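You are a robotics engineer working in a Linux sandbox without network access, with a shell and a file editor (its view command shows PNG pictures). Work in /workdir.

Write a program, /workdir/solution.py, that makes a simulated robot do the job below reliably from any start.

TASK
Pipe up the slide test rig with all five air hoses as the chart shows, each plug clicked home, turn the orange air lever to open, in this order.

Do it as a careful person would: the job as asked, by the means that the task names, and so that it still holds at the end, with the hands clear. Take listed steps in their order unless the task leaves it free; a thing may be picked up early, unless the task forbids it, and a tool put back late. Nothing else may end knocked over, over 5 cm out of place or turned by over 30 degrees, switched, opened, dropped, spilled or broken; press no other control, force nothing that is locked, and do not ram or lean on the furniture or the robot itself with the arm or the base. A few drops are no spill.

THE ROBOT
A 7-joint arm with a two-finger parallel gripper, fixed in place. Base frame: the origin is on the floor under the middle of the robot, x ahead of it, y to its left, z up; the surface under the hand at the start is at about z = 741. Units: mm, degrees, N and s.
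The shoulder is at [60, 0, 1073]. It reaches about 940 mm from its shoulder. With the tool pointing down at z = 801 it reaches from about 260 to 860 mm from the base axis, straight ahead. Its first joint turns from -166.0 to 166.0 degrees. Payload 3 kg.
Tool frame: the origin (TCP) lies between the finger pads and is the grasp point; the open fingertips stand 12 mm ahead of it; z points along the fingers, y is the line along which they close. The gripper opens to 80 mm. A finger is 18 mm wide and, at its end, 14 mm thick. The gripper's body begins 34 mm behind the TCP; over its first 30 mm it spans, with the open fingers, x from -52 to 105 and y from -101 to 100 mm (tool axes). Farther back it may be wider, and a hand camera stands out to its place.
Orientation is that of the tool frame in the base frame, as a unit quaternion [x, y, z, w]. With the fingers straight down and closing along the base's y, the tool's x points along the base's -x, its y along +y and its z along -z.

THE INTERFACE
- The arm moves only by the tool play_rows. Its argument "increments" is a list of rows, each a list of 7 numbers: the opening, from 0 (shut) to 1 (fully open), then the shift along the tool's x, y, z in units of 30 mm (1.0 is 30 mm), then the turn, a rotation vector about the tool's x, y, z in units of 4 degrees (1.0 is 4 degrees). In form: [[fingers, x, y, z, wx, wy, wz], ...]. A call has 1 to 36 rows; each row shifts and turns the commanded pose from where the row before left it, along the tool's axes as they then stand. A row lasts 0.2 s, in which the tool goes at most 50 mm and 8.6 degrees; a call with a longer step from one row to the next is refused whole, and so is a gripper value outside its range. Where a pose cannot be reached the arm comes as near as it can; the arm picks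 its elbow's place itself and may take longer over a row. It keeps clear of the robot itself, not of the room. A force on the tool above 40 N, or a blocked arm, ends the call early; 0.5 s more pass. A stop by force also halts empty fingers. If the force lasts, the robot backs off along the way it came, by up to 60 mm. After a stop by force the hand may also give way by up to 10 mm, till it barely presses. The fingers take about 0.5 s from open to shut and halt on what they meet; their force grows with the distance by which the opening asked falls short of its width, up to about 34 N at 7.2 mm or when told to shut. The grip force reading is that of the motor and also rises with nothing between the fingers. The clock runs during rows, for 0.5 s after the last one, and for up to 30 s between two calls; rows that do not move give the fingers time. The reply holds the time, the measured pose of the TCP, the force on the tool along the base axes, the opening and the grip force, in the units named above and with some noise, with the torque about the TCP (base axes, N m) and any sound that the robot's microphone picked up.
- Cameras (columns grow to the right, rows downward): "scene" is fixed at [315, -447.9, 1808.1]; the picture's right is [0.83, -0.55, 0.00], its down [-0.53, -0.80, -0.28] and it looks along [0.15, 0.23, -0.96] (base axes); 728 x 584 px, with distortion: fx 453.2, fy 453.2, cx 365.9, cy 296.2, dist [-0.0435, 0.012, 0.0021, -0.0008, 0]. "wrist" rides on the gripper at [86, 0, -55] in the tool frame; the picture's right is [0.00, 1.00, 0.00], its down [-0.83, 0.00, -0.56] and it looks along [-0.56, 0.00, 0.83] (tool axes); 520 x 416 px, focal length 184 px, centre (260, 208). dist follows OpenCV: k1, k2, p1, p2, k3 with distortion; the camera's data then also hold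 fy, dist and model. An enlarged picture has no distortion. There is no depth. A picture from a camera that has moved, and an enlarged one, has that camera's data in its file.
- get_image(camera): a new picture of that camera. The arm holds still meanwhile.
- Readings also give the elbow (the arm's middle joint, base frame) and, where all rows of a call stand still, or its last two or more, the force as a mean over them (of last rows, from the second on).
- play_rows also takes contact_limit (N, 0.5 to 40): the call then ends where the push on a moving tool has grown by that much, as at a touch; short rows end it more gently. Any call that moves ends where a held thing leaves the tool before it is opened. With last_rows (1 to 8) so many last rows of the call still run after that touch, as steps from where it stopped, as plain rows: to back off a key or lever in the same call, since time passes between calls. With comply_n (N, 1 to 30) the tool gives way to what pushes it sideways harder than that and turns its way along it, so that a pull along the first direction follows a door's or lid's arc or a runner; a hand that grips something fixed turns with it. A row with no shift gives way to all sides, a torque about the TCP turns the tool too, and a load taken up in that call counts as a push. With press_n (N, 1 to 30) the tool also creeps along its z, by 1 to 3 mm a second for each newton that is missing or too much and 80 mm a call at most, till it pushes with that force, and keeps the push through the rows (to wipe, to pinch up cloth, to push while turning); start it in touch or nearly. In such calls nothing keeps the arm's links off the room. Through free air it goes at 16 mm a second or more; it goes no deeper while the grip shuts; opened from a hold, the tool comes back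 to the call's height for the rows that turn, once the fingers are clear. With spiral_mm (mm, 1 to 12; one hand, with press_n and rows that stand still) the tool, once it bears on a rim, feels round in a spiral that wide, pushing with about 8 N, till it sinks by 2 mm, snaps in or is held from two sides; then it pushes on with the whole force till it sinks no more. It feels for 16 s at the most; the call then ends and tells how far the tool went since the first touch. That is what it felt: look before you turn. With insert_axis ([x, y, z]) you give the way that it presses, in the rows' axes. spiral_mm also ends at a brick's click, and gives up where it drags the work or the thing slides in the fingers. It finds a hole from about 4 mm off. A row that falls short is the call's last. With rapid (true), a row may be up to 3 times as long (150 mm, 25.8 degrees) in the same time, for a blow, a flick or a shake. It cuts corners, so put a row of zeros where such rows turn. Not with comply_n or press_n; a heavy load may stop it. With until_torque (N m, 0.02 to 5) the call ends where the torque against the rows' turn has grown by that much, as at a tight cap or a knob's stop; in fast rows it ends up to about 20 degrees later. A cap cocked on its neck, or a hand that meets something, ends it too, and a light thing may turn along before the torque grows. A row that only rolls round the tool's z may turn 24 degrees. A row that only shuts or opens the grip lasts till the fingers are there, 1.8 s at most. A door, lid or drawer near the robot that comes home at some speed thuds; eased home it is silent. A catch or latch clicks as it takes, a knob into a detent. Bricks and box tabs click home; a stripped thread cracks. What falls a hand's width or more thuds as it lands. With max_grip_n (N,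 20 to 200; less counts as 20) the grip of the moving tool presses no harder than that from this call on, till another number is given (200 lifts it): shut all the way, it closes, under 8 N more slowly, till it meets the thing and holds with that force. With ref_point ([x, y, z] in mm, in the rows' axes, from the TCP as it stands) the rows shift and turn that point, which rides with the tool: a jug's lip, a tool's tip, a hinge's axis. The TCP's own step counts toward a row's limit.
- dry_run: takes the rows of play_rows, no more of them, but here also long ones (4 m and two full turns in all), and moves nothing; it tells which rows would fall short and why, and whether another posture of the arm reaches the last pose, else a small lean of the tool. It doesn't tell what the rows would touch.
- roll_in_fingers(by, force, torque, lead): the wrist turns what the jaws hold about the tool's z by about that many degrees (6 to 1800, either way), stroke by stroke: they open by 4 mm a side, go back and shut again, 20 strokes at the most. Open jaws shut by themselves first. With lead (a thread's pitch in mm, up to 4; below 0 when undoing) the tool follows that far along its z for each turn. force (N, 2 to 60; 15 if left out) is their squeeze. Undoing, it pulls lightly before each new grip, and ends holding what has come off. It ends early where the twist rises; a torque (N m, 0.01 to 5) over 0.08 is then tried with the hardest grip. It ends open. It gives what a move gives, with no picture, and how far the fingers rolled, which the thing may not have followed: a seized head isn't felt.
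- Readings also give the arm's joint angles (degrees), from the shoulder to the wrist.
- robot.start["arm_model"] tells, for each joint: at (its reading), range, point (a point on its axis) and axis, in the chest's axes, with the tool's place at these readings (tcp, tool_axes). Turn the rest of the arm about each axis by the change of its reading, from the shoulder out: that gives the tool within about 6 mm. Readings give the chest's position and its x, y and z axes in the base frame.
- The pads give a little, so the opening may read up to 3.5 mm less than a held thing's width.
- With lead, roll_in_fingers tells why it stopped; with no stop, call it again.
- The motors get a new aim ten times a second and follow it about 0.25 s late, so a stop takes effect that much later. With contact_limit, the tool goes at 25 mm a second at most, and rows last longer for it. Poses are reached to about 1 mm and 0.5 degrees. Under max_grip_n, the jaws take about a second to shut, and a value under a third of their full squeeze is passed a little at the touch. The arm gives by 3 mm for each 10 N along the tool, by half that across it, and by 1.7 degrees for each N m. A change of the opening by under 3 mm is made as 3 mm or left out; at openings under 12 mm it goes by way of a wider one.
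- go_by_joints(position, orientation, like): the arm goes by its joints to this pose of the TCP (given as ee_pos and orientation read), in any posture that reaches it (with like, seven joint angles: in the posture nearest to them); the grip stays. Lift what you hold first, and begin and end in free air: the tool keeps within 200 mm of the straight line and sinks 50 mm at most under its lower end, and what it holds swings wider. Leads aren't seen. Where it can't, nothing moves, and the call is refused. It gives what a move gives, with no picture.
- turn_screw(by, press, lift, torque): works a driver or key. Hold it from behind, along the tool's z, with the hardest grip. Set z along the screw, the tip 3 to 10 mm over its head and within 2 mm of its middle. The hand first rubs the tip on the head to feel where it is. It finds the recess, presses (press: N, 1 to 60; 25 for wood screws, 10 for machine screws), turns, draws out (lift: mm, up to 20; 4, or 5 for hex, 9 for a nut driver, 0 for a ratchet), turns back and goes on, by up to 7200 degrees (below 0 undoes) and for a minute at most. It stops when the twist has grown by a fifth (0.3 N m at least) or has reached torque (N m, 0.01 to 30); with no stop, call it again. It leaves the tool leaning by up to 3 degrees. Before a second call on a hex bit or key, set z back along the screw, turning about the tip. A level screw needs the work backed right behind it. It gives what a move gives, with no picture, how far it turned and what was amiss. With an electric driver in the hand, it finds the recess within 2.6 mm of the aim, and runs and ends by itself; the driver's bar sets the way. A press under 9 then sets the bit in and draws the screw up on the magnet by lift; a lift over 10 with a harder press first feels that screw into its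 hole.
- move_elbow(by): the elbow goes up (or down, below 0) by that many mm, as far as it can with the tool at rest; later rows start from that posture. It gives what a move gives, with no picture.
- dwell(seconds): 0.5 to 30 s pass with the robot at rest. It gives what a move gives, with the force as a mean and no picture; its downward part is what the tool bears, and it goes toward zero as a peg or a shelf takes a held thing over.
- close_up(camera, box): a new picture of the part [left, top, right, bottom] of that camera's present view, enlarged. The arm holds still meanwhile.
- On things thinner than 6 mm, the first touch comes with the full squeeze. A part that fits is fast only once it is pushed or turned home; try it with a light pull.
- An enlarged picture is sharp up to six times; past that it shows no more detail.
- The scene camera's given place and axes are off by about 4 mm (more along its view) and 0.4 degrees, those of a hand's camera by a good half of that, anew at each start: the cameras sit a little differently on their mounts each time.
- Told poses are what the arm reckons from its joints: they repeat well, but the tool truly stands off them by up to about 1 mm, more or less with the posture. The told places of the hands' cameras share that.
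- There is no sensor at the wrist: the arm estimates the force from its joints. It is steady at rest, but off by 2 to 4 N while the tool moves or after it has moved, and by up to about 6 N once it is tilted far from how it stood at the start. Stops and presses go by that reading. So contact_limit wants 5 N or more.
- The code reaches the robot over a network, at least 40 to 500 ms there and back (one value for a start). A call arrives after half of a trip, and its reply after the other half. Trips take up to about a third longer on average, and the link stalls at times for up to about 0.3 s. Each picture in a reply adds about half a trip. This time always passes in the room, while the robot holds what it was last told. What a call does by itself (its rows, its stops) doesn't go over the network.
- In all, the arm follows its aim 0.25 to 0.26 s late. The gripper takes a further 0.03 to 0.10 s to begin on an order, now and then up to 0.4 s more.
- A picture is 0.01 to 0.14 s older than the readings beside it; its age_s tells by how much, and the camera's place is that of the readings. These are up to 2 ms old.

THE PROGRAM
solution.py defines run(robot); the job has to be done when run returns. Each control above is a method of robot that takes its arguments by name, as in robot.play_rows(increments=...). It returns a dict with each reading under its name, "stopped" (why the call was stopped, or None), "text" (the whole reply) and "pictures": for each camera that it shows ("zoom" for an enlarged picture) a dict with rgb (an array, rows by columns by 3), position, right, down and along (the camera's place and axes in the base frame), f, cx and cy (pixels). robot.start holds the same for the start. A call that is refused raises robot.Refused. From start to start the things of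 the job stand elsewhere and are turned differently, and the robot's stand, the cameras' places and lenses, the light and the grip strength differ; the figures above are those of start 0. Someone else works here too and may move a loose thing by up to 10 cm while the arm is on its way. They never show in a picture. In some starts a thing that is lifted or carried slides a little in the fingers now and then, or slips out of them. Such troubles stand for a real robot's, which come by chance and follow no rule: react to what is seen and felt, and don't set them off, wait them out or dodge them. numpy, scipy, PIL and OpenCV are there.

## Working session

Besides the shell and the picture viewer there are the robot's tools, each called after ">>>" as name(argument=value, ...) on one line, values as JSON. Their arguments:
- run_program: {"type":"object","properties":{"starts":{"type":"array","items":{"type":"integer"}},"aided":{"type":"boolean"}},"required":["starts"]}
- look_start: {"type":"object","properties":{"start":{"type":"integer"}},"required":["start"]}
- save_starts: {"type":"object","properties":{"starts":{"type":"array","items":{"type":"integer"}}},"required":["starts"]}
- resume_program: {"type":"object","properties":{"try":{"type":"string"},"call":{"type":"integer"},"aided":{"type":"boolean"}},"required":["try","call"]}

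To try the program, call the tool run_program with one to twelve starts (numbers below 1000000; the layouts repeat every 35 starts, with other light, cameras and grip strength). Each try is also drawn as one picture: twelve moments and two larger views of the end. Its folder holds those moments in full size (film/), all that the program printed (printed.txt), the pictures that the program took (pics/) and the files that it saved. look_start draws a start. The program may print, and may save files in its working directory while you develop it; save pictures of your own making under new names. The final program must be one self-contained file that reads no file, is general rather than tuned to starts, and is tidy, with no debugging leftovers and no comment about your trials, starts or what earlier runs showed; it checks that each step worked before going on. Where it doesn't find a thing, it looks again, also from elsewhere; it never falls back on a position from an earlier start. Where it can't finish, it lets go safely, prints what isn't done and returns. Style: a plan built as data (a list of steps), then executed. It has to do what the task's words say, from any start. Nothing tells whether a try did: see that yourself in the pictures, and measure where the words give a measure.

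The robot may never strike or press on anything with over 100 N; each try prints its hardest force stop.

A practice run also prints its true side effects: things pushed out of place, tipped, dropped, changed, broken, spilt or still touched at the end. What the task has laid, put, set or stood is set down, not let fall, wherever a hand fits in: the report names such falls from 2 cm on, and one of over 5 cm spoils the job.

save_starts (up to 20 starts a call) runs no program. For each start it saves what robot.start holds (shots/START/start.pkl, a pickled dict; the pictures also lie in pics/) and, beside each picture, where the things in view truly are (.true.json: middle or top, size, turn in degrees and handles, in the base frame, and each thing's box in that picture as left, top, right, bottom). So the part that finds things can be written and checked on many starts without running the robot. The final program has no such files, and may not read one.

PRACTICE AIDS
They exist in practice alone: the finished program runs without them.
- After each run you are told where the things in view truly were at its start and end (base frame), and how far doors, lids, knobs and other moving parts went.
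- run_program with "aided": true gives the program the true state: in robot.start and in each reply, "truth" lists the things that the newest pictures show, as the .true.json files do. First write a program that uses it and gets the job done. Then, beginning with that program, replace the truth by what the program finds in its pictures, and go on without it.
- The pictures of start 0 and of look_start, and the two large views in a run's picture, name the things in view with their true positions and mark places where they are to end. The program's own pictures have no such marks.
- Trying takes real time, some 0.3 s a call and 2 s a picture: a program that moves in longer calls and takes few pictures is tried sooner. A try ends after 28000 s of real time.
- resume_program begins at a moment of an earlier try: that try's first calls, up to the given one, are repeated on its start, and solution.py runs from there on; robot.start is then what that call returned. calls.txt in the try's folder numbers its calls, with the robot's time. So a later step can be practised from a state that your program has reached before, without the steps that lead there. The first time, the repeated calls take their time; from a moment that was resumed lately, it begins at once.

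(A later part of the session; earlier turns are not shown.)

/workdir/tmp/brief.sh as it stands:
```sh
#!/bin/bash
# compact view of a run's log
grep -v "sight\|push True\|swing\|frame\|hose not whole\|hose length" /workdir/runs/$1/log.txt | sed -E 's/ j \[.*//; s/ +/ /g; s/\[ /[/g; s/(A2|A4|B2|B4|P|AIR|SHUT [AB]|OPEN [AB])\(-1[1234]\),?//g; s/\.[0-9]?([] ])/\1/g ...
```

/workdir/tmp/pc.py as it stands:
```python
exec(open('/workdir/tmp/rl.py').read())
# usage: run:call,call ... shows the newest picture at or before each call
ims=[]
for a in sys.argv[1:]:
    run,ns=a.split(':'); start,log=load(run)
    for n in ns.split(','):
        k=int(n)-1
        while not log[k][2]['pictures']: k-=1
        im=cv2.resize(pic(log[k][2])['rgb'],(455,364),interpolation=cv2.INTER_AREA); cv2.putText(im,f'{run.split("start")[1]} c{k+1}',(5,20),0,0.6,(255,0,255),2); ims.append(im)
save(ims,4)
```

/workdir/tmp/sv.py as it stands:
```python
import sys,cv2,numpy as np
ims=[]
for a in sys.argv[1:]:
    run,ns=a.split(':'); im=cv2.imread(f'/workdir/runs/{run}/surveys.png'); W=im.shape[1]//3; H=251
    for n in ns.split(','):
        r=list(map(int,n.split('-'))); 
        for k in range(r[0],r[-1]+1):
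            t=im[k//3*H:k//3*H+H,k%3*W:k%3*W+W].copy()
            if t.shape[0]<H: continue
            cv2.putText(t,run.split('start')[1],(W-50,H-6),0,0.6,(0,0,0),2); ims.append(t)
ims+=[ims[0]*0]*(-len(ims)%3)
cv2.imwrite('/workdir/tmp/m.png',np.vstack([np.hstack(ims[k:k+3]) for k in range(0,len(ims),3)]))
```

>>> run_program(starts=[7,15,17,18,19,28,29,13,21,26,20,8], aided=true)

```text
start 7: the program ran to its end; ended at 756 s after 502 calls; force stops 1, the hardest at 43 N; side effects: none; picture: runs/033_start7/film.png
truly, at the start (base frame, mm): red air hose middle [277.0, 298.0, 744.0]; red hose plug middle [419.0, 191.0, 748.0], turned -119.0 degrees; red hose plug middle [440.0, 229.0, 748.0], turned -120.0 degrees; yellow air hose middle [253.0, 513.0, 744.0]; yellow hose plug middle [312.0, 389.0, 748.0], turned -145.0 degrees; yellow hose plug middle [348.0, 413.0, 748.0], turned -145.0 degrees; blue air hose middle [237.0, 592.0, 746.0]; blue hose plug middle [323.0, 529.0, 748.0], turned -123.0 degrees; blue hose plug middle [334.0, 570.0, 748.0], turned -112.0 degrees; yellow air hose middle [582.0, 206.0, 744.0]; yellow hose plug middle [467.0, 283.0, 748.0], turned 47.0 degrees; yellow hose plug middle [497.0, 315.0, 748.0], turned 47.0 degrees; blue air hose middle [664.0, 257.0, 744.0]; blue hose plug middle [564.0, 278.0, 748.0], turned 66.0 degrees; blue hose plug middle [581.0, 319.0, 748.0], turned 66.0 degrees; orange air lever middle [377.0, 664.0, 836.0], turned to 0.0 degrees (shut 0.0, open 90.0)
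truly, at the end (base frame, mm): red air hose middle [345.0, 426.0, 755.0]; red hose plug middle [570.0, 415.0, 783.0], turned -47.0 degrees; red hose plug middle [323.0, 662.0, 782.0], turned -45.0 degrees; yellow air hose middle [375.0, 442.0, 755.0]; yellow hose plug middle [546.0, 440.0, 782.0], turned -45.0 degrees; yellow hose plug middle [394.0, 591.0, 782.0], turned -45.0 degrees; blue air hose middle [450.0, 442.0, 778.0]; blue hose plug middle [521.0, 464.0, 783.0], turned 137.0 degrees; blue hose plug middle [450.0, 535.0, 782.0], turned -45.0 degrees; yellow air hose middle [641.0, 235.0, 766.0]; yellow hose plug middle [595.0, 390.0, 782.0], turned -45.0 degrees; yellow hose plug middle [747.0, 238.0, 782.0], turned -44.0 degrees; blue air hose middle [597.0, 255.0, 762.0]; blue hose plug middle [620.0, 365.0, 783.0], turned -45.0 degrees; blue hose plug middle [691.0, 295.0, 782.0], turned -45.0 degrees; orange air lever middle [325.0, 664.0, 836.0], turned to 90.0 degrees (shut 0.0, open 90.0)
truly, parts that move: orange air lever turns from 0 (shut) to 90 (open) degrees: 0 at the start, 0 to 90 on the way, 90 at the end
PAIRS OK [756s c502] !! done | surveys 28 tugs 6 setbacks 5 pops 0 lay 7 hang 0 stray 0

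start 15: the program ran to its end; ended at 580 s after 393 calls; force stops 0; side effects: none; picture: runs/033_start15/film.png
truly, at the start (base frame, mm): red air hose middle [446.0, 185.0, 744.0]; red hose plug middle [528.0, 27.0, 748.0], turned -145.0 degrees; red hose plug middle [564.0, 52.0, 748.0], turned -145.0 degrees; yellow air hose middle [368.0, 391.0, 744.0]; yellow hose plug middle [446.0, 319.0, 748.0], turned -164.0 degrees; yellow hose plug middle [489.0, 331.0, 748.0], turned -164.0 degrees; blue air hose middle [326.0, 505.0, 745.0]; blue hose plug middle [375.0, 414.0, 748.0], turned -140.0 degrees; blue hose plug middle [408.0, 442.0, 748.0], turned -140.0 degrees; yellow air hose middle [617.0, 68.0, 744.0]; yellow hose plug middle [527.0, 176.0, 748.0], turned 13.0 degrees; yellow hose plug middle [570.0, 186.0, 748.0], turned 13.0 degrees; blue air hose middle [719.0, 100.0, 745.0]; blue hose plug middle [629.0, 150.0, 748.0], turned 49.0 degrees; blue hose plug middle [658.0, 183.0, 748.0], turned 49.0 degrees; orange air lever middle [412.0, 558.0, 836.0], turned to 0.0 degrees (shut 0.0, open 90.0)
truly, at the end (base frame, mm): red air hose middle [389.0, 336.0, 760.0]; red hose plug middle [606.0, 309.0, 783.0], turned 137.0 degrees; red hose plug middle [358.0, 556.0, 782.0], turned -43.0 degrees; yellow air hose middle [431.0, 356.0, 757.0]; yellow hose plug middle [581.0, 334.0, 782.0], turned -45.0 degrees; yellow hose plug middle [429.0, 485.0, 783.0], turned -45.0 degrees; blue air hose middle [443.0, 338.0, 765.0]; blue hose plug middle [556.0, 358.0, 782.0], turned -46.0 degrees; blue hose plug middle [486.0, 429.0, 782.0], turned -45.0 degrees; yellow air hose middle [629.0, 114.0, 760.0]; yellow hose plug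 middle [630.0, 284.0, 782.0], turned -45.0 degrees; yellow hose plug middle [783.0, 132.0, 782.0], turned -45.0 degrees; blue air hose middle [645.0, 147.0, 767.0]; blue hose plug middle [726.0, 189.0, 782.0], turned 133.0 degrees; blue hose plug middle [655.0, 259.0, 783.0], turned -43.0 degrees; orange air lever middle [360.0, 558.0, 836.0], turned to 90.0 degrees (shut 0.0, open 90.0)
truly, parts that move: orange air lever turns from 0 (shut) to 90 (open) degrees: 0 at the start, 0 to 90 on the way, 90 at the end
PAIRS OK [580s c393] !! done | surveys 23 tugs 7 setbacks 1 pops 0 lay 2 hang 0 stray 0

start 17: the program ran to its end; ended at 539 s after 301 calls; force stops 0; side effects: none; picture: runs/033_start17/film.png
truly, at the start (base frame, mm): red air hose middle [422.0, 284.0, 744.0]; red hose plug middle [505.0, 139.0, 748.0], turned -162.0 degrees; red hose plug middle [547.0, 153.0, 748.0], turned -162.0 degrees; yellow air hose middle [324.0, 545.0, 744.0]; yellow hose plug middle [443.0, 474.0, 748.0], turned -112.0 degrees; yellow hose plug middle [459.0, 515.0, 748.0], turned -112.0 degrees; blue air hose middle [281.0, 622.0, 745.0]; blue hose plug middle [372.0, 572.0, 748.0], turned -106.0 degrees; blue hose plug middle [384.0, 614.0, 748.0], turned -106.0 degrees; yellow air hose middle [628.0, 244.0, 744.0]; yellow hose plug middle [503.0, 303.0, 748.0], turned 56.0 degrees; yellow hose plug middle [528.0, 339.0, 748.0], turned 56.0 degrees; blue air hose middle [678.0, 310.0, 744.0]; blue hose plug middle [591.0, 365.0, 748.0], turned 46.0 degrees; blue hose plug middle [621.0, 396.0, 746.0], turned 46.0 degrees; orange air lever middle [412.0, 700.0, 836.0], turned to 0.0 degrees (shut 0.0, open 90.0)
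truly, at the end (base frame, mm): red air hose middle [392.0, 461.0, 762.0]; red hose plug middle [606.0, 450.0, 782.0], turned -44.0 degrees; red hose plug middle [358.0, 698.0, 782.0], turned 137.0 degrees; yellow air hose middle [410.0, 475.0, 755.0]; yellow hose plug middle [581.0, 475.0, 782.0], turned -45.0 degrees; yellow hose plug middle [429.0, 627.0, 782.0], turned -45.0 degrees; blue air hose middle [442.0, 486.0, 767.0]; blue hose plug middle [556.0, 500.0, 782.0], turned -45.0 degrees; blue hose plug middle [485.0, 570.0, 783.0], turned -44.0 degrees; yellow air hose middle [653.0, 275.0, 758.0]; yellow hose plug middle [630.0, 425.0, 782.0], turned -45.0 degrees; yellow hose plug middle [783.0, 273.0, 782.0], turned -45.0 degrees; blue air hose middle [637.0, 317.0, 771.0]; blue hose plug middle [655.0, 401.0, 782.0], turned 135.0 degrees; blue hose plug middle [726.0, 330.0, 782.0], turned -44.0 degrees; orange air lever middle [360.0, 700.0, 836.0], turned to 90.0 degrees (shut 0.0, open 90.0)
truly, parts that move: orange air lever turns from 0 (shut) to 90 (open) degrees: 0 at the start, 0 to 90 on the way, 90 at the end
PAIRS OK [539s c301] !! done | surveys 17 tugs 3 setbacks 0 pops 0 lay 2 hang 0 stray 0

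start 18: the program ran to its end; ended at 470 s after 335 calls; force stops 0; side effects: none; picture: runs/033_start18/film.png
truly, at the start (base frame, mm): red air hose middle [305.0, 312.0, 746.0]; red hose plug middle [435.0, 222.0, 748.0], turned -141.0 degrees; red hose plug middle [469.0, 250.0, 748.0], turned -141.0 degrees; yellow air hose middle [325.0, 433.0, 744.0]; yellow hose plug middle [371.0, 303.0, 748.0], turned -151.0 degrees; yellow hose plug middle [410.0, 324.0, 748.0], turned -151.0 degrees; blue air hose middle [223.0, 530.0, 745.0]; blue hose plug middle [307.0, 473.0, 749.0], turned -109.0 degrees; blue hose plug middle [331.0, 523.0, 748.0], turned -106.0 degrees; yellow air hose middle [558.0, 153.0, 744.0]; yellow hose plug middle [511.0, 282.0, 748.0], turned 11.0 degrees; yellow hose plug middle [554.0, 291.0, 748.0], turned 11.0 degrees; blue air hose middle [736.0, 118.0, 744.0]; blue hose plug middle [642.0, 144.0, 748.0], turned 73.0 degrees; blue hose plug middle [655.0, 186.0, 748.0], turned 73.0 degrees; orange air lever middle [377.0, 594.0, 836.0], turned to 0.0 degrees (shut 0.0, open 90.0)
truly, at the end (base frame, mm): red air hose middle [383.0, 389.0, 763.0]; red hose plug middle [570.0, 344.0, 782.0], turned -46.0 degrees; red hose plug middle [323.0, 592.0, 782.0], turned -46.0 degrees; yellow air hose middle [397.0, 419.0, 757.0]; yellow hose plug middle [546.0, 369.0, 782.0], turned -45.0 degrees; yellow hose plug middle [394.0, 521.0, 782.0], turned -45.0 degrees; blue air hose middle [418.0, 360.0, 760.0]; blue hose plug middle [521.0, 394.0, 782.0], turned -45.0 degrees; blue hose plug middle [450.0, 464.0, 782.0], turned -45.0 degrees; yellow air hose middle [604.0, 170.0, 771.0]; yellow hose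 plug middle [595.0, 319.0, 782.0], turned -45.0 degrees; yellow hose plug middle [747.0, 167.0, 782.0], turned -45.0 degrees; blue air hose middle [582.0, 196.0, 764.0]; blue hose plug middle [620.0, 295.0, 782.0], turned -45.0 degrees; blue hose plug middle [691.0, 224.0, 782.0], turned -45.0 degrees; orange air lever middle [325.0, 594.0, 836.0], turned to 90.0 degrees (shut 0.0, open 90.0)
truly, parts that move: orange air lever turns from 0 (shut) to 90 (open) degrees: 0 at the start, 0 to 90 on the way, 90 at the end
PAIRS OK [470s c335] !! done | surveys 17 tugs 3 setbacks 4 pops 0 lay 0 hang 4 stray 0

start 19: the program ran to its end; ended at 711 s after 416 calls; force stops 0; side effects: none; picture: runs/033_start19/film.png
truly, at the start (base frame, mm): red air hose middle [366.0, -110.0, 747.0]; red hose plug middle [425.0, -201.0, 748.0], turned 178.0 degrees; red hose plug middle [469.0, -202.0, 748.0], turned 178.0 degrees; yellow air hose middle [374.0, 60.0, 744.0]; yellow hose plug middle [391.0, -77.0, 748.0], turned -164.0 degrees; yellow hose plug middle [433.0, -65.0, 748.0], turned -164.0 degrees; blue air hose middle [578.0, 77.0, 744.0]; blue hose plug middle [528.0, -4.0, 748.0], turned 146.0 degrees; blue hose plug middle [565.0, -29.0, 748.0], turned 146.0 degrees; yellow air hose middle [535.0, -398.0, 744.0]; yellow hose plug middle [510.0, -263.0, 748.0], turned 1.0 degrees; yellow hose plug middle [554.0, -262.0, 748.0], turned 1.0 degrees; blue air hose middle [455.0, -439.0, 745.0]; blue hose plug middle [432.0, -338.0, 748.0], turned 0.0 degrees; blue hose plug middle [476.0, -338.0, 748.0], turned 0.0 degrees; orange air lever middle [636.0, 104.0, 836.0], turned to 0.0 degrees (shut 0.0, open 90.0)
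truly, at the end (base frame, mm): red air hose middle [494.0, -73.0, 762.0]; red hose plug middle [597.0, -210.0, 783.0], turned -90.0 degrees; red hose plug middle [597.0, 140.0, 782.0], turned -90.0 degrees; yellow air hose middle [477.0, -57.0, 756.0]; yellow hose plug middle [597.0, -175.0, 782.0], turned -90.0 degrees; yellow hose plug middle [596.0, 41.0, 782.0], turned -92.0 degrees; blue air hose middle [527.0, -46.0, 774.0]; blue hose plug middle [596.0, -139.0, 782.0], turned -93.0 degrees; blue hose plug middle [597.0, -40.0, 783.0], turned 80.0 degrees; yellow air hose middle [483.0, -368.0, 761.0]; yellow hose plug middle [597.0, -460.0, 783.0], turned 85.0 degrees; yellow hose plug middle [597.0, -245.0, 783.0], turned -87.0 degrees; blue air hose middle [508.0, -355.0, 763.0]; blue hose plug middle [597.0, -280.0, 783.0], turned -90.0 degrees; blue hose plug middle [597.0, -380.0, 783.0], turned -90.0 degrees; orange air lever middle [599.0, 140.0, 836.0], turned to 90.0 degrees (shut 0.0, open 90.0)
truly, parts that move: orange air lever turns from 0 (shut) to 90 (open) degrees: 0 at the start, 0 to 90 on the way, 90 at the end
PAIRS OK [711s c416] !! done | surveys 23 tugs 6 setbacks 1 pops 1 lay 2 hang 1 stray 0

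start 28: the program ran to its end; ended at 597 s after 402 calls; force stops 0; side effects: none; picture: runs/033_start28/film.png
truly, at the start (base frame, mm): red air hose middle [385.0, 254.0, 743.0]; red hose plug middle [529.0, 149.0, 748.0], turned -119.0 degrees; red hose plug middle [550.0, 187.0, 748.0], turned -119.0 degrees; yellow air hose middle [403.0, 446.0, 744.0]; yellow hose plug middle [497.0, 352.0, 748.0], turned -136.0 degrees; yellow hose plug middle [528.0, 383.0, 748.0], turned -136.0 degrees; blue air hose middle [378.0, 590.0, 745.0]; blue hose plug middle [419.0, 495.0, 748.0], turned -144.0 degrees; blue hose plug middle [455.0, 521.0, 748.0], turned -144.0 degrees; yellow air hose middle [605.0, 172.0, 744.0]; yellow hose plug middle [531.0, 288.0, 748.0], turned 24.0 degrees; yellow hose plug middle [571.0, 306.0, 748.0], turned 24.0 degrees; blue air hose middle [735.0, 208.0, 745.0]; blue hose plug middle [666.0, 284.0, 748.0], turned 30.0 degrees; blue hose plug middle [704.0, 306.0, 748.0], turned 30.0 degrees; orange air lever middle [483.0, 629.0, 836.0], turned to 0.0 degrees (shut 0.0, open 90.0)
truly, at the end (base frame, mm): red air hose middle [433.0, 409.0, 754.0]; red hose plug middle [677.0, 379.0, 782.0], turned -44.0 degrees; red hose plug middle [429.0, 627.0, 782.0], turned -45.0 degrees; yellow air hose middle [493.0, 399.0, 756.0]; yellow hose plug middle [652.0, 404.0, 782.0], turned -45.0 degrees; yellow hose plug middle [500.0, 556.0, 782.0], turned -45.0 degrees; blue air hose middle [509.0, 426.0, 765.0]; blue hose plug middle [556.0, 500.0, 782.0], turned 135.0 degrees; blue hose plug middle [627.0, 429.0, 782.0], turned -44.0 degrees; yellow air hose middle [697.0, 194.0, 756.0]; yellow hose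 plug middle [701.0, 355.0, 782.0], turned -45.0 degrees; yellow hose plug middle [853.0, 203.0, 782.0], turned -45.0 degrees; blue air hose middle [733.0, 292.0, 768.0]; blue hose plug middle [797.0, 259.0, 782.0], turned -49.0 degrees; blue hose plug middle [726.0, 329.0, 782.0], turned 138.0 degrees; orange air lever middle [431.0, 629.0, 836.0], turned to 90.0 degrees (shut 0.0, open 90.0)
truly, parts that move: orange air lever turns from 0 (shut) to 90 (open) degrees: 0 at the start, 0 to 90 on the way, 90 at the end
PAIRS OK [597s c402] !! done | surveys 26 tugs 13 setbacks 10 pops 0 lay 1 hang 1 stray 0

start 29: the program ran to its end; ended at 380 s after 244 calls; force stops 0; side effects: none; picture: runs/033_start29/film.png
truly, at the start (base frame, mm): red air hose middle [350.0, 322.0, 744.0]; red hose plug middle [462.0, 184.0, 748.0], turned -133.0 degrees; red hose plug middle [493.0, 217.0, 748.0], turned -133.0 degrees; yellow air hose middle [337.0, 505.0, 744.0]; yellow hose plug middle [431.0, 408.0, 748.0], turned -134.0 degrees; yellow hose plug middle [461.0, 440.0, 748.0], turned -134.0 degrees; blue air hose middle [336.0, 636.0, 745.0]; blue hose plug middle [365.0, 537.0, 748.0], turned -151.0 degrees; blue hose plug middle [403.0, 558.0, 748.0], turned -151.0 degrees; yellow air hose middle [570.0, 206.0, 744.0]; yellow hose plug middle [507.0, 328.0, 748.0], turned 18.0 degrees; yellow hose plug middle [549.0, 342.0, 748.0], turned 18.0 degrees; blue air hose middle [741.0, 189.0, 745.0]; blue hose plug middle [677.0, 270.0, 748.0], turned 26.0 degrees; blue hose plug middle [716.0, 290.0, 748.0], turned 26.0 degrees; orange air lever middle [447.0, 664.0, 836.0], turned to 0.0 degrees (shut 0.0, open 90.0)
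truly, at the end (base frame, mm): red air hose middle [424.0, 425.0, 754.0]; red hose plug middle [641.0, 415.0, 782.0], turned -45.0 degrees; red hose plug middle [394.0, 662.0, 782.0], turned -45.0 degrees; yellow air hose middle [452.0, 433.0, 755.0]; yellow hose plug middle [616.0, 440.0, 782.0], turned -45.0 degrees; yellow hose plug middle [464.0, 592.0, 782.0], turned -45.0 degrees; blue air hose middle [481.0, 452.0, 770.0]; blue hose plug middle [521.0, 535.0, 782.0], turned 134.0 degrees; blue hose plug middle [592.0, 464.0, 782.0], turned -44.0 degrees; yellow air hose middle [660.0, 228.0, 757.0]; yellow hose plug middle [666.0, 390.0, 782.0], turned -45.0 degrees; yellow hose plug middle [818.0, 238.0, 782.0], turned -45.0 degrees; blue air hose middle [657.0, 262.0, 762.0]; blue hose plug middle [691.0, 365.0, 782.0], turned -45.0 degrees; blue hose plug middle [761.0, 295.0, 782.0], turned -45.0 degrees; orange air lever middle [396.0, 664.0, 836.0], turned to 90.0 degrees (shut 0.0, open 90.0)
truly, parts that move: orange air lever turns from 0 (shut) to 90 (open) degrees: 0 at the start, 0 to 90 on the way, 90 at the end
PAIRS OK [380s c244] !! done | surveys 14 tugs 1 setbacks 0 pops 0 lay 1 hang 0 stray 0

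start 13: the program ran to its end; ended at 496 s after 346 calls; force stops 0; side effects: none; picture: runs/033_start13/film.png
truly, at the start (base frame, mm): red air hose middle [350.0, 225.0, 743.0]; red hose plug middle [481.0, 105.0, 748.0], turned -125.0 degrees; red hose plug middle [506.0, 140.0, 748.0], turned -125.0 degrees; yellow air hose middle [346.0, 470.0, 744.0]; yellow hose plug middle [435.0, 439.0, 748.0], turned -156.0 degrees; yellow hose plug middle [475.0, 456.0, 748.0], turned -156.0 degrees; blue air hose middle [321.0, 558.0, 744.0]; blue hose plug middle [378.0, 472.0, 749.0], turned -134.0 degrees; blue hose plug middle [409.0, 503.0, 748.0], turned -135.0 degrees; yellow air hose middle [606.0, 189.0, 744.0]; yellow hose plug middle [485.0, 255.0, 748.0], turned 53.0 degrees; yellow hose plug middle [512.0, 290.0, 748.0], turned 52.0 degrees; blue air hose middle [721.0, 149.0, 745.0]; blue hose plug middle [645.0, 218.0, 748.0], turned 41.0 degrees; blue hose plug middle [680.0, 243.0, 748.0], turned 34.0 degrees; orange air lever middle [377.0, 664.0, 836.0], turned to 0.0 degrees (shut 0.0, open 90.0)
truly, at the end (base frame, mm): red air hose middle [350.0, 428.0, 754.0]; red hose plug middle [570.0, 415.0, 783.0], turned -45.0 degrees; red hose plug middle [323.0, 662.0, 782.0], turned -45.0 degrees; yellow air hose middle [389.0, 441.0, 757.0]; yellow hose plug middle [546.0, 440.0, 782.0], turned -45.0 degrees; yellow hose plug middle [394.0, 592.0, 782.0], turned -45.0 degrees; blue air hose middle [406.0, 449.0, 764.0]; blue hose plug middle [521.0, 464.0, 782.0], turned -46.0 degrees; blue hose plug middle [450.0, 535.0, 782.0], turned -45.0 degrees; yellow air hose middle [608.0, 236.0, 758.0]; yellow hose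 plug middle [595.0, 390.0, 782.0], turned -45.0 degrees; yellow hose plug middle [747.0, 238.0, 782.0], turned -45.0 degrees; blue air hose middle [609.0, 331.0, 764.0]; blue hose plug middle [620.0, 365.0, 782.0], turned -43.0 degrees; blue hose plug middle [691.0, 294.0, 783.0], turned -45.0 degrees; orange air lever middle [325.0, 664.0, 836.0], turned to 90.0 degrees (shut 0.0, open 90.0)
truly, parts that move: orange air lever turns from 0 (shut) to 90 (open) degrees: 0 at the start, 0 to 90 on the way, 90 at the end
PAIRS OK [496s c346] !! done | surveys 19 tugs 6 setbacks 0 pops 0 lay 0 hang 0 stray 0

start 21: the program ran to its end; ended at 549 s after 315 calls; force stops 0; side effects: none; picture: runs/033_start21/film.png
truly, at the start (base frame, mm): red air hose middle [172.0, -297.0, 744.0]; red hose plug middle [45.0, -422.0, 748.0], turned 142.0 degrees; red hose plug middle [80.0, -449.0, 748.0], turned 142.0 degrees; yellow air hose middle [340.0, -308.0, 744.0]; yellow hose plug middle [256.0, -402.0, 748.0], turned 128.0 degrees; yellow hose plug middle [283.0, -436.0, 748.0], turned 128.0 degrees; blue air hose middle [452.0, -293.0, 745.0]; blue hose plug middle [353.0, -323.0, 748.0], turned 119.0 degrees; blue hose plug middle [375.0, -362.0, 748.0], turned 119.0 degrees; yellow air hose middle [68.0, -572.0, 744.0]; yellow hose plug middle [151.0, -475.0, 748.0], turned -32.0 degrees; yellow hose plug middle [188.0, -498.0, 748.0], turned -32.0 degrees; blue air hose middle [47.0, -692.0, 745.0]; blue hose plug middle [120.0, -620.0, 748.0], turned -58.0 degrees; blue hose plug middle [144.0, -657.0, 748.0], turned -58.0 degrees; orange air lever middle [558.0, -341.0, 836.0], turned to 0.0 degrees (shut 0.0, open 90.0)
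truly, at the end (base frame, mm): red air hose middle [335.0, -308.0, 754.0]; red hose plug middle [309.0, -535.0, 782.0], turned -135.0 degrees; red hose plug middle [556.0, -288.0, 782.0], turned -135.0 degrees; yellow air hose middle [329.0, -359.0, 756.0]; yellow hose plug middle [334.0, -510.0, 782.0], turned -135.0 degrees; yellow hose plug middle [485.0, -358.0, 783.0], turned -135.0 degrees; blue air hose middle [346.0, -369.0, 765.0]; blue hose plug middle [358.0, -486.0, 783.0], turned -135.0 degrees; blue hose plug middle [429.0, -415.0, 783.0], turned -134.0 degrees; yellow air hose middle [104.0, -572.0, 762.0]; yellow hose plug middle [284.0, -560.0, 783.0], turned -134.0 degrees; yellow hose plug middle [132.0, -712.0, 783.0], turned -136.0 degrees; blue air hose middle [145.0, -576.0, 762.0]; blue hose plug middle [259.0, -585.0, 782.0], turned -135.0 degrees; blue hose plug middle [188.0, -655.0, 782.0], turned -134.0 degrees; orange air lever middle [558.0, -290.0, 836.0], turned to 90.0 degrees (shut 0.0, open 90.0)
truly, parts that move: orange air lever turns from 0 (shut) to 90 (open) degrees: 0 at the start, 0 to 90 on the way, 90 at the end
PAIRS OK [549s c315] !! done | surveys 19 tugs 4 setbacks 2 pops 0 lay 0 hang 0 stray 0

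start 26: the program ran to its end; ended at 585 s after 382 calls; force stops 0; side effects: none; picture: runs/033_start26/film.png
truly, at the start (base frame, mm): red air hose middle [449.0, 122.0, 669.0]; red hose plug middle [573.0, 74.0, 748.0], turned -95.0 degrees; red hose plug middle [581.0, 117.0, 749.0], turned -91.0 degrees; yellow air hose middle [440.0, 521.0, 745.0]; yellow hose plug middle [462.0, 385.0, 748.0], turned -160.0 degrees; yellow hose plug middle [502.0, 399.0, 748.0], turned -162.0 degrees; blue air hose middle [403.0, 543.0, 746.0]; blue hose plug middle [467.0, 459.0, 749.0], turned -135.0 degrees; blue hose plug middle [493.0, 498.0, 749.0], turned -137.0 degrees; yellow air hose middle [657.0, 228.0, 744.0]; yellow hose plug middle [554.0, 319.0, 748.0], turned 39.0 degrees; yellow hose plug middle [588.0, 347.0, 748.0], turned 39.0 degrees; blue air hose middle [802.0, 205.0, 744.0]; blue hose plug middle [707.0, 229.0, 748.0], turned 73.0 degrees; blue hose plug middle [720.0, 271.0, 748.0], turned 73.0 degrees; orange air lever middle [483.0, 629.0, 836.0], turned to 0.0 degrees (shut 0.0, open 90.0)
truly, at the end (base frame, mm): red air hose middle [451.0, 395.0, 755.0]; red hose plug middle [677.0, 379.0, 782.0], turned -45.0 degrees; red hose plug middle [429.0, 627.0, 782.0], turned -45.0 degrees; yellow air hose middle [500.0, 433.0, 761.0]; yellow hose plug middle [652.0, 404.0, 782.0], turned -45.0 degrees; yellow hose plug middle [500.0, 555.0, 782.0], turned -42.0 degrees; blue air hose middle [531.0, 437.0, 771.0]; blue hose plug middle [626.0, 429.0, 782.0], turned -48.0 degrees; blue hose plug middle [556.0, 500.0, 783.0], turned 102.0 degrees; yellow air hose middle [715.0, 196.0, 769.0]; yellow hose plug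 middle [701.0, 355.0, 782.0], turned -45.0 degrees; yellow hose plug middle [853.0, 203.0, 782.0], turned -45.0 degrees; blue air hose middle [694.0, 229.0, 761.0]; blue hose plug middle [726.0, 330.0, 782.0], turned -45.0 degrees; blue hose plug middle [797.0, 259.0, 782.0], turned -45.0 degrees; orange air lever middle [431.0, 629.0, 836.0], turned to 90.0 degrees (shut 0.0, open 90.0)
truly, parts that move: orange air lever turns from 0 (shut) to 90 (open) degrees: 0 at the start, 0 to 90 on the way, 90 at the end
PAIRS OK [585s c382] !! done | surveys 20 tugs 5 setbacks 3 pops 0 lay 2 hang 3 stray 0

start 20: the program ran to its end; ended at 432 s after 269 calls; force stops 0; side effects: none; picture: runs/033_start20/film.png
truly, at the start (base frame, mm): red air hose middle [400.0, 278.0, 744.0]; red hose plug middle [520.0, 147.0, 748.0], turned -130.0 degrees; red hose plug middle [549.0, 181.0, 748.0], turned -130.0 degrees; yellow air hose middle [483.0, 347.0, 744.0]; yellow hose plug middle [578.0, 264.0, 748.0], turned -141.0 degrees; yellow hose plug middle [612.0, 292.0, 748.0], turned -141.0 degrees; blue air hose middle [421.0, 535.0, 744.0]; blue hose plug middle [445.0, 443.0, 748.0], turned -168.0 degrees; blue hose plug middle [488.0, 452.0, 748.0], turned -168.0 degrees; yellow air hose middle [726.0, 48.0, 744.0]; yellow hose plug middle [606.0, 115.0, 748.0], turned 52.0 degrees; yellow hose plug middle [633.0, 150.0, 748.0], turned 52.0 degrees; blue air hose middle [811.0, 95.0, 744.0]; blue hose plug middle [713.0, 127.0, 748.0], turned 60.0 degrees; blue hose plug middle [735.0, 165.0, 748.0], turned 60.0 degrees; orange air lever middle [483.0, 558.0, 836.0], turned to 0.0 degrees (shut 0.0, open 90.0)
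truly, at the end (base frame, mm): red air hose middle [459.0, 345.0, 758.0]; red hose plug middle [676.0, 309.0, 783.0], turned -45.0 degrees; red hose plug middle [429.0, 556.0, 782.0], turned -45.0 degrees; yellow air hose middle [473.0, 349.0, 756.0]; yellow hose plug middle [652.0, 333.0, 782.0], turned -45.0 degrees; yellow hose plug middle [500.0, 485.0, 782.0], turned -44.0 degrees; blue air hose middle [510.0, 362.0, 770.0]; blue hose plug middle [626.0, 359.0, 782.0], turned -48.0 degrees; blue hose plug middle [556.0, 429.0, 782.0], turned -45.0 degrees; yellow air hose middle [731.0, 110.0, 764.0]; yellow hose plug middle [701.0, 284.0, 783.0], turned -45.0 degrees; yellow hose plug middle [853.0, 132.0, 782.0], turned -44.0 degrees; blue air hose middle [693.0, 156.0, 762.0]; blue hose plug middle [726.0, 259.0, 782.0], turned -45.0 degrees; blue hose plug middle [797.0, 188.0, 783.0], turned -46.0 degrees; orange air lever middle [431.0, 558.0, 836.0], turned to 90.0 degrees (shut 0.0, open 90.0)
truly, parts that move: orange air lever turns from 0 (shut) to 90 (open) degrees: 0 at the start, 0 to 90 on the way, 90 at the end
PAIRS OK [432s c269] !! done | surveys 15 tugs 3 setbacks 0 pops 0 lay 0 hang 0 stray 0

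start 8: the program ran to its end; ended at 641 s after 387 calls; force stops 0; side effects: none; picture: runs/033_start8/film.png
truly, at the start (base frame, mm): red air hose middle [483.0, 171.0, 744.0]; red hose plug middle [625.0, 63.0, 748.0], turned -120.0 degrees; red hose plug middle [647.0, 101.0, 748.0], turned -120.0 degrees; yellow air hose middle [517.0, 495.0, 744.0]; yellow hose plug middle [574.0, 370.0, 748.0], turned -147.0 degrees; yellow hose plug middle [611.0, 394.0, 748.0], turned -147.0 degrees; blue air hose middle [334.0, 638.0, 744.0]; blue hose plug middle [394.0, 553.0, 748.0], turned -133.0 degrees; blue hose plug middle [423.0, 585.0, 748.0], turned -133.0 degrees; yellow air hose middle [680.0, 134.0, 744.0]; yellow hose plug middle [593.0, 242.0, 748.0], turned 30.0 degrees; yellow hose plug middle [631.0, 263.0, 748.0], turned 30.0 degrees; blue air hose middle [728.0, 215.0, 745.0]; blue hose plug middle [660.0, 293.0, 748.0], turned 29.0 degrees; blue hose plug middle [699.0, 314.0, 748.0], turned 29.0 degrees; orange air lever middle [483.0, 629.0, 836.0], turned to 0.0 degrees (shut 0.0, open 90.0)
truly, at the end (base frame, mm): red air hose middle [465.0, 416.0, 762.0]; red hose plug middle [676.0, 379.0, 782.0], turned -45.0 degrees; red hose plug middle [429.0, 627.0, 782.0], turned -45.0 degrees; yellow air hose middle [488.0, 398.0, 759.0]; yellow hose plug middle [652.0, 404.0, 782.0], turned -45.0 degrees; yellow hose plug middle [500.0, 556.0, 782.0], turned -44.0 degrees; blue air hose middle [517.0, 420.0, 771.0]; blue hose plug middle [556.0, 500.0, 782.0], turned 136.0 degrees; blue hose plug middle [627.0, 429.0, 782.0], turned -41.0 degrees; yellow air hose middle [698.0, 199.0, 758.0]; yellow hose plug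 middle [701.0, 355.0, 782.0], turned -45.0 degrees; yellow hose plug middle [853.0, 203.0, 782.0], turned -44.0 degrees; blue air hose middle [705.0, 249.0, 772.0]; blue hose plug middle [797.0, 259.0, 782.0], turned 135.0 degrees; blue hose plug middle [726.0, 330.0, 782.0], turned 135.0 degrees; orange air lever middle [431.0, 629.0, 836.0], turned to 90.0 degrees (shut 0.0, open 90.0)
truly, parts that move: orange air lever turns from 0 (shut) to 90 (open) degrees: 0 at the start, 0 to 90 on the way, 90 at the end
PAIRS OK [641s c387] !! done | surveys 21 tugs 8 setbacks 0 pops 0 lay 1 hang 0 stray 0
```

```bash
cd /workdir; python3 tmp/sv.py 033_start28:0-5,7,9,11,13,14,15 033_start8:0-5 033_start15:0-5; tmp/brief.sh 033_start28 110 | grep -v "took\|strand\|changed by\|survey" | sed -n '1,32p'
```

```text
[23s c17] PLUG blue SHUT B [-45 -72 74] cost 3 [-47 -77 758 22 23 ] lag 0 wind 75
[38s c25] LAY READY
[38s c25] set down [-218 -244 762 4 20 ]
[50s c34] PLUG blue SHUT B [-111 -90 41] cost 0 [-116 -95 757 41 12 ] lag 0 wind 42
[76s c52] TUG blue [array([-199.3, -243.7, -13])]
[90s c61] set down [-262 -173 760 -73 0 ]
[100s c68] !! A hose hangs on a finger; laying it off.
[100s c68] shed 1 [-262 -173 827 -73 -0]
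[113s c79] TUG blue [array([-224 , -188.3, -77])]
[128s c88] set down [-107 -115 760 -8 0 ]
[141s c99] TUG blue [array([-159.2, -139.5, -89])]
[148s c103] !! connect blue B2 SHUT B: there is no room for the jaws
[150s c106] TUG blue [array([-159.4, -139.3, -87])]
[164s c115] set down [-132 -64 760 2 0 ]
[177s c127] TUG blue [array([-159.2, -98.8, -101])]
[189s c135] !! connect blue B2 SHUT B: a finger came down on something
[196s c143] TUG blue [array([-159 , -99 , -100])]
[203s c147] !! connect blue B2 SHUT B: there is no room for the jaws
[206s c150] TUG blue [array([-159 , -98.8, -101])]
[213s c154] !! connect blue B2 SHUT B: there is no room for the jaws
[215s c157] TUG blue [array([-159.1, -99 , -100])]
[223s c161] !! connect blue B2 SHUT B: there is no room for the jaws
[226s c164] TUG blue [array([-158.9, -99.2, -101])]
[233s c168] !! connect blue B2 SHUT B: there is no room for the jaws
[235s c171] TUG blue [array([-158.9, -98.4, -101])]
[246s c179] !! connect blue B2 SHUT B: a finger came down on something
[252s c187] TUG blue [array([-159 , -98.9, -101])]
[264s c195] !! connect blue B2 SHUT B: a finger came down on something
[269s c201] TUG blue [array([-158.7, -99.4, -101])]
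[276s c205] !! connect blue B2 SHUT B: there is no room for the jaws
[278s c208] PLUG blue B2 [-158 -99 -101] cost 14 [-158 -96 757 -116 12 ] lag 0 wind -101
[308s c226] PLUG yellow OPEN B [-140 21 70] cost 0 [-143 14 757 70 12 ] lag 0 wind 70
```

View /workdir/tmp/m.png

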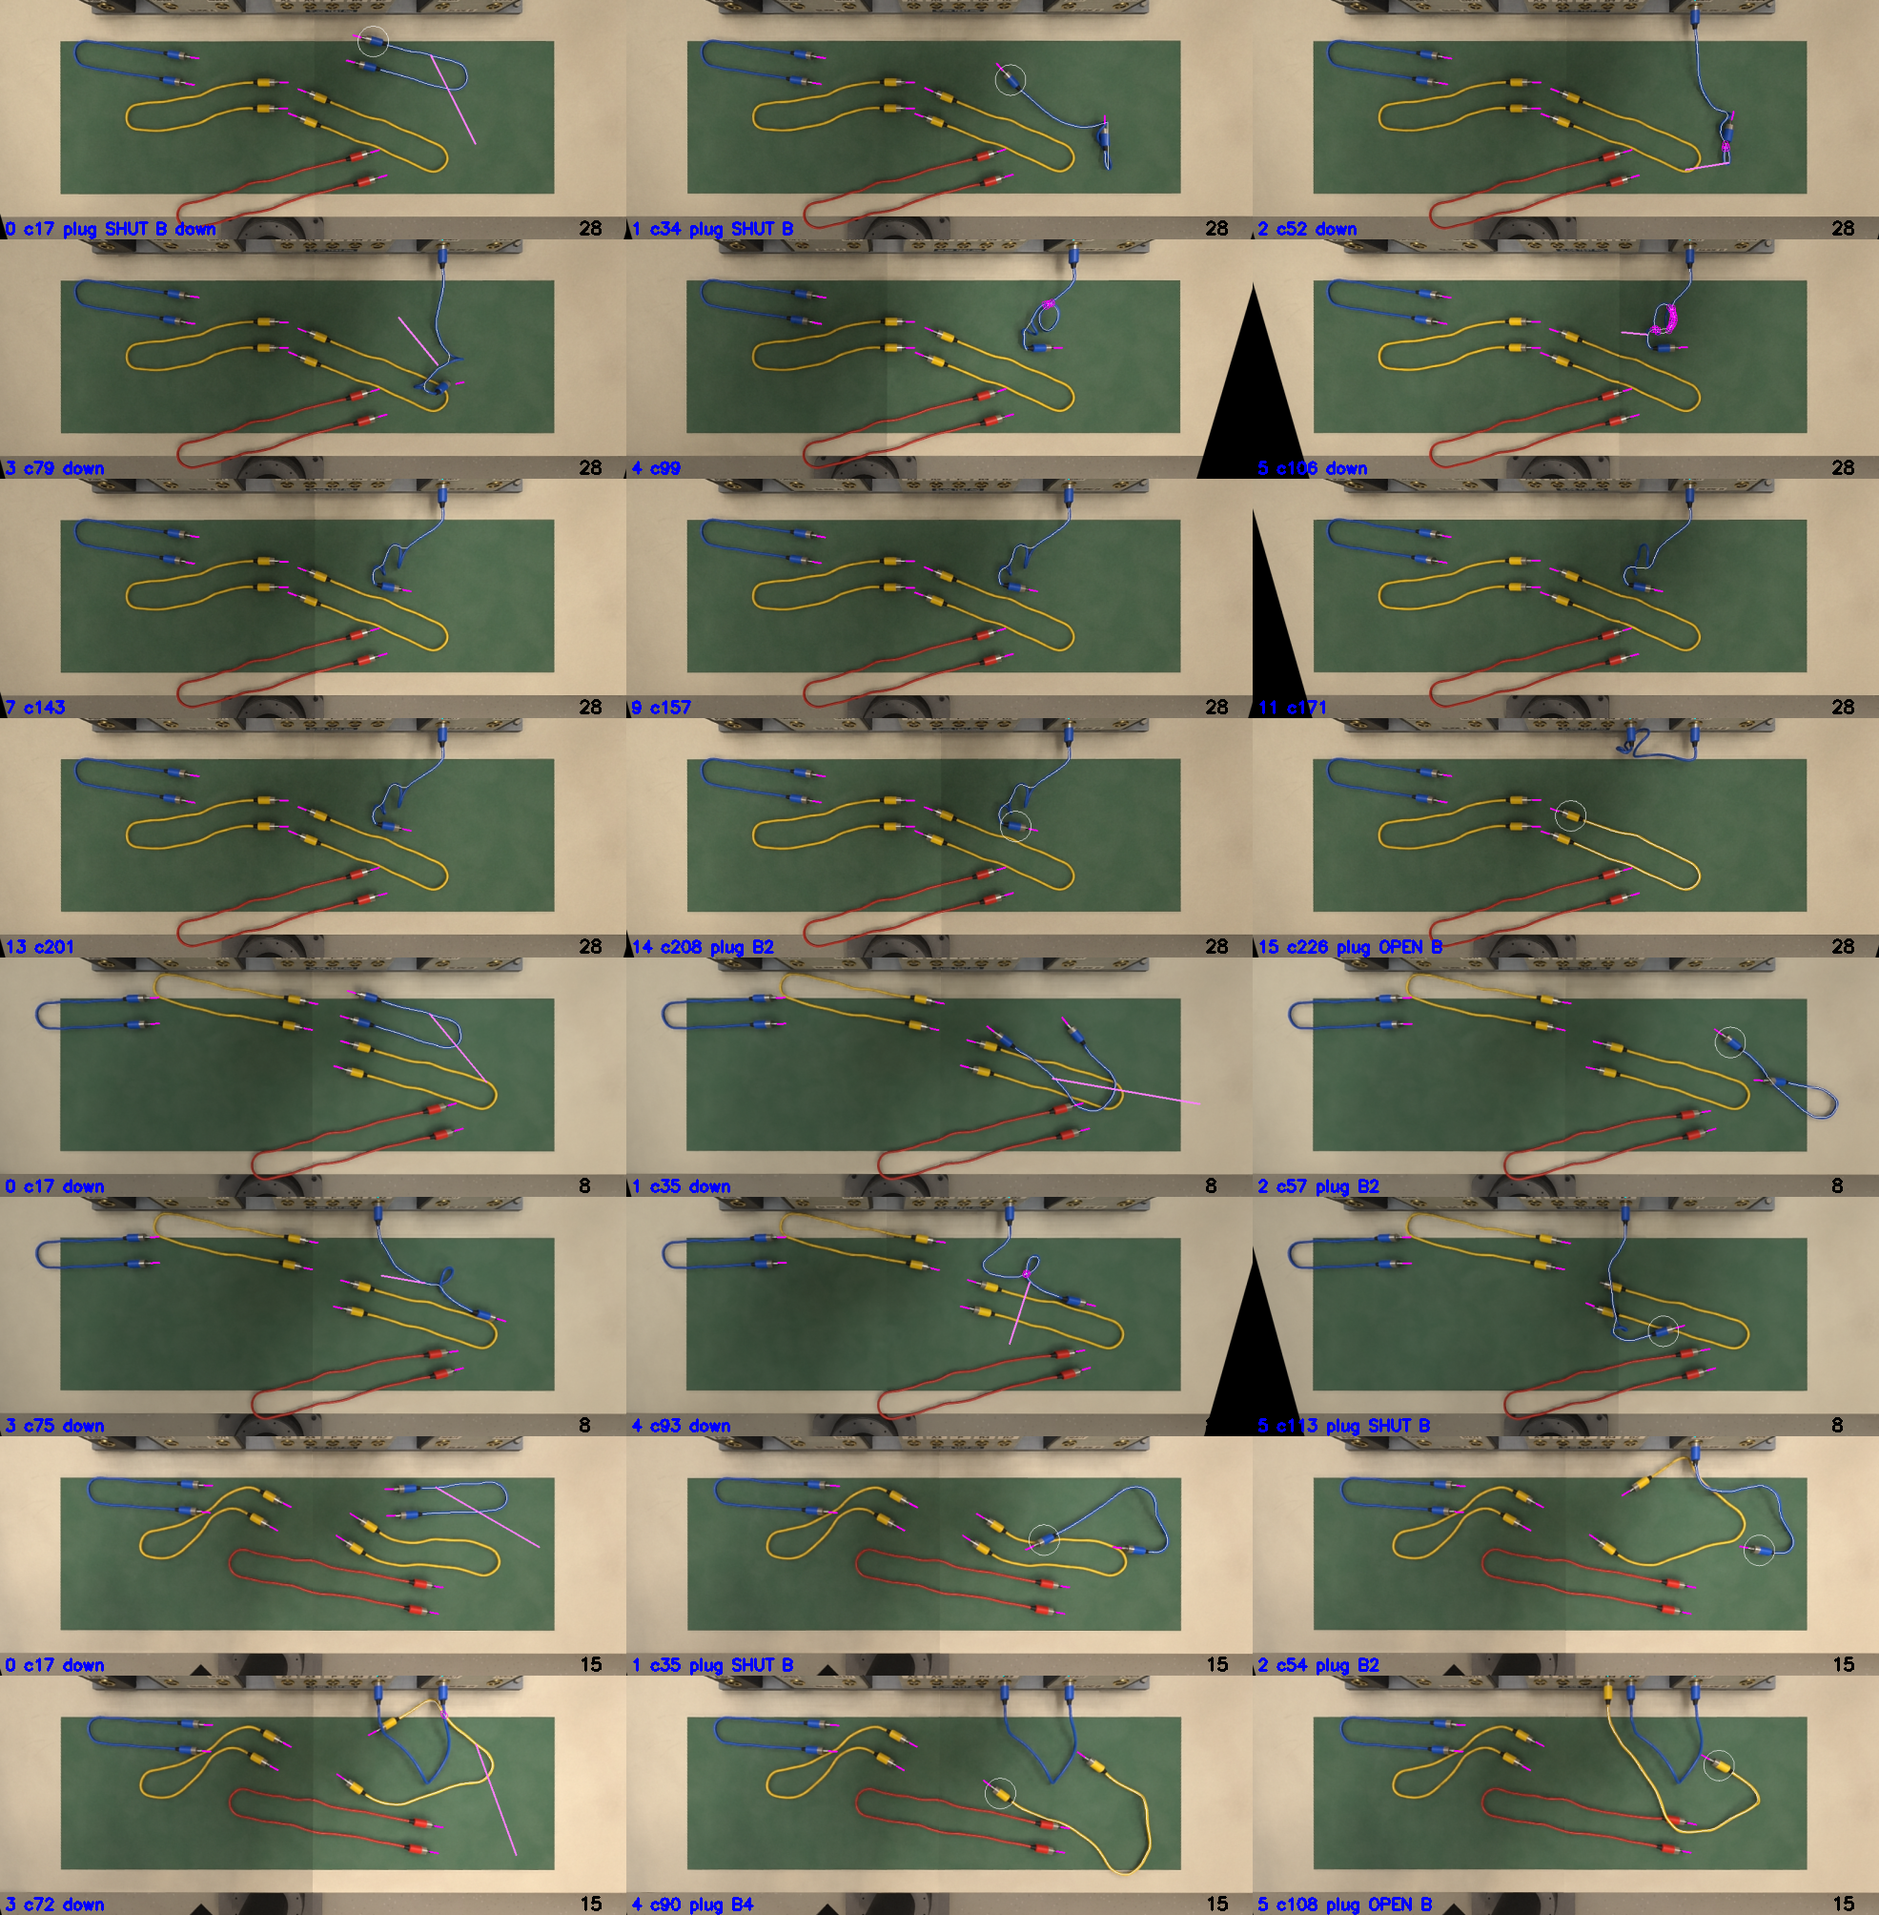

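```bash
cd /workdir; python3 tmp/pc.py 032_start34:49,53,58,62,101,105,288,292 033_start18:$(grep hangs runs/033_start18/log.txt | sed -E 's/.* c([0-9]+)\].*/\1/' | paste -sd,) 032_start29:169,223,230,248 033_start26:$(grep hangs runs/033_start26/log.txt | sed -E 's/.* c([0-9]+)\].*/\1/' | paste -sd,) 033_start28:68
```

```text
(no output)
```

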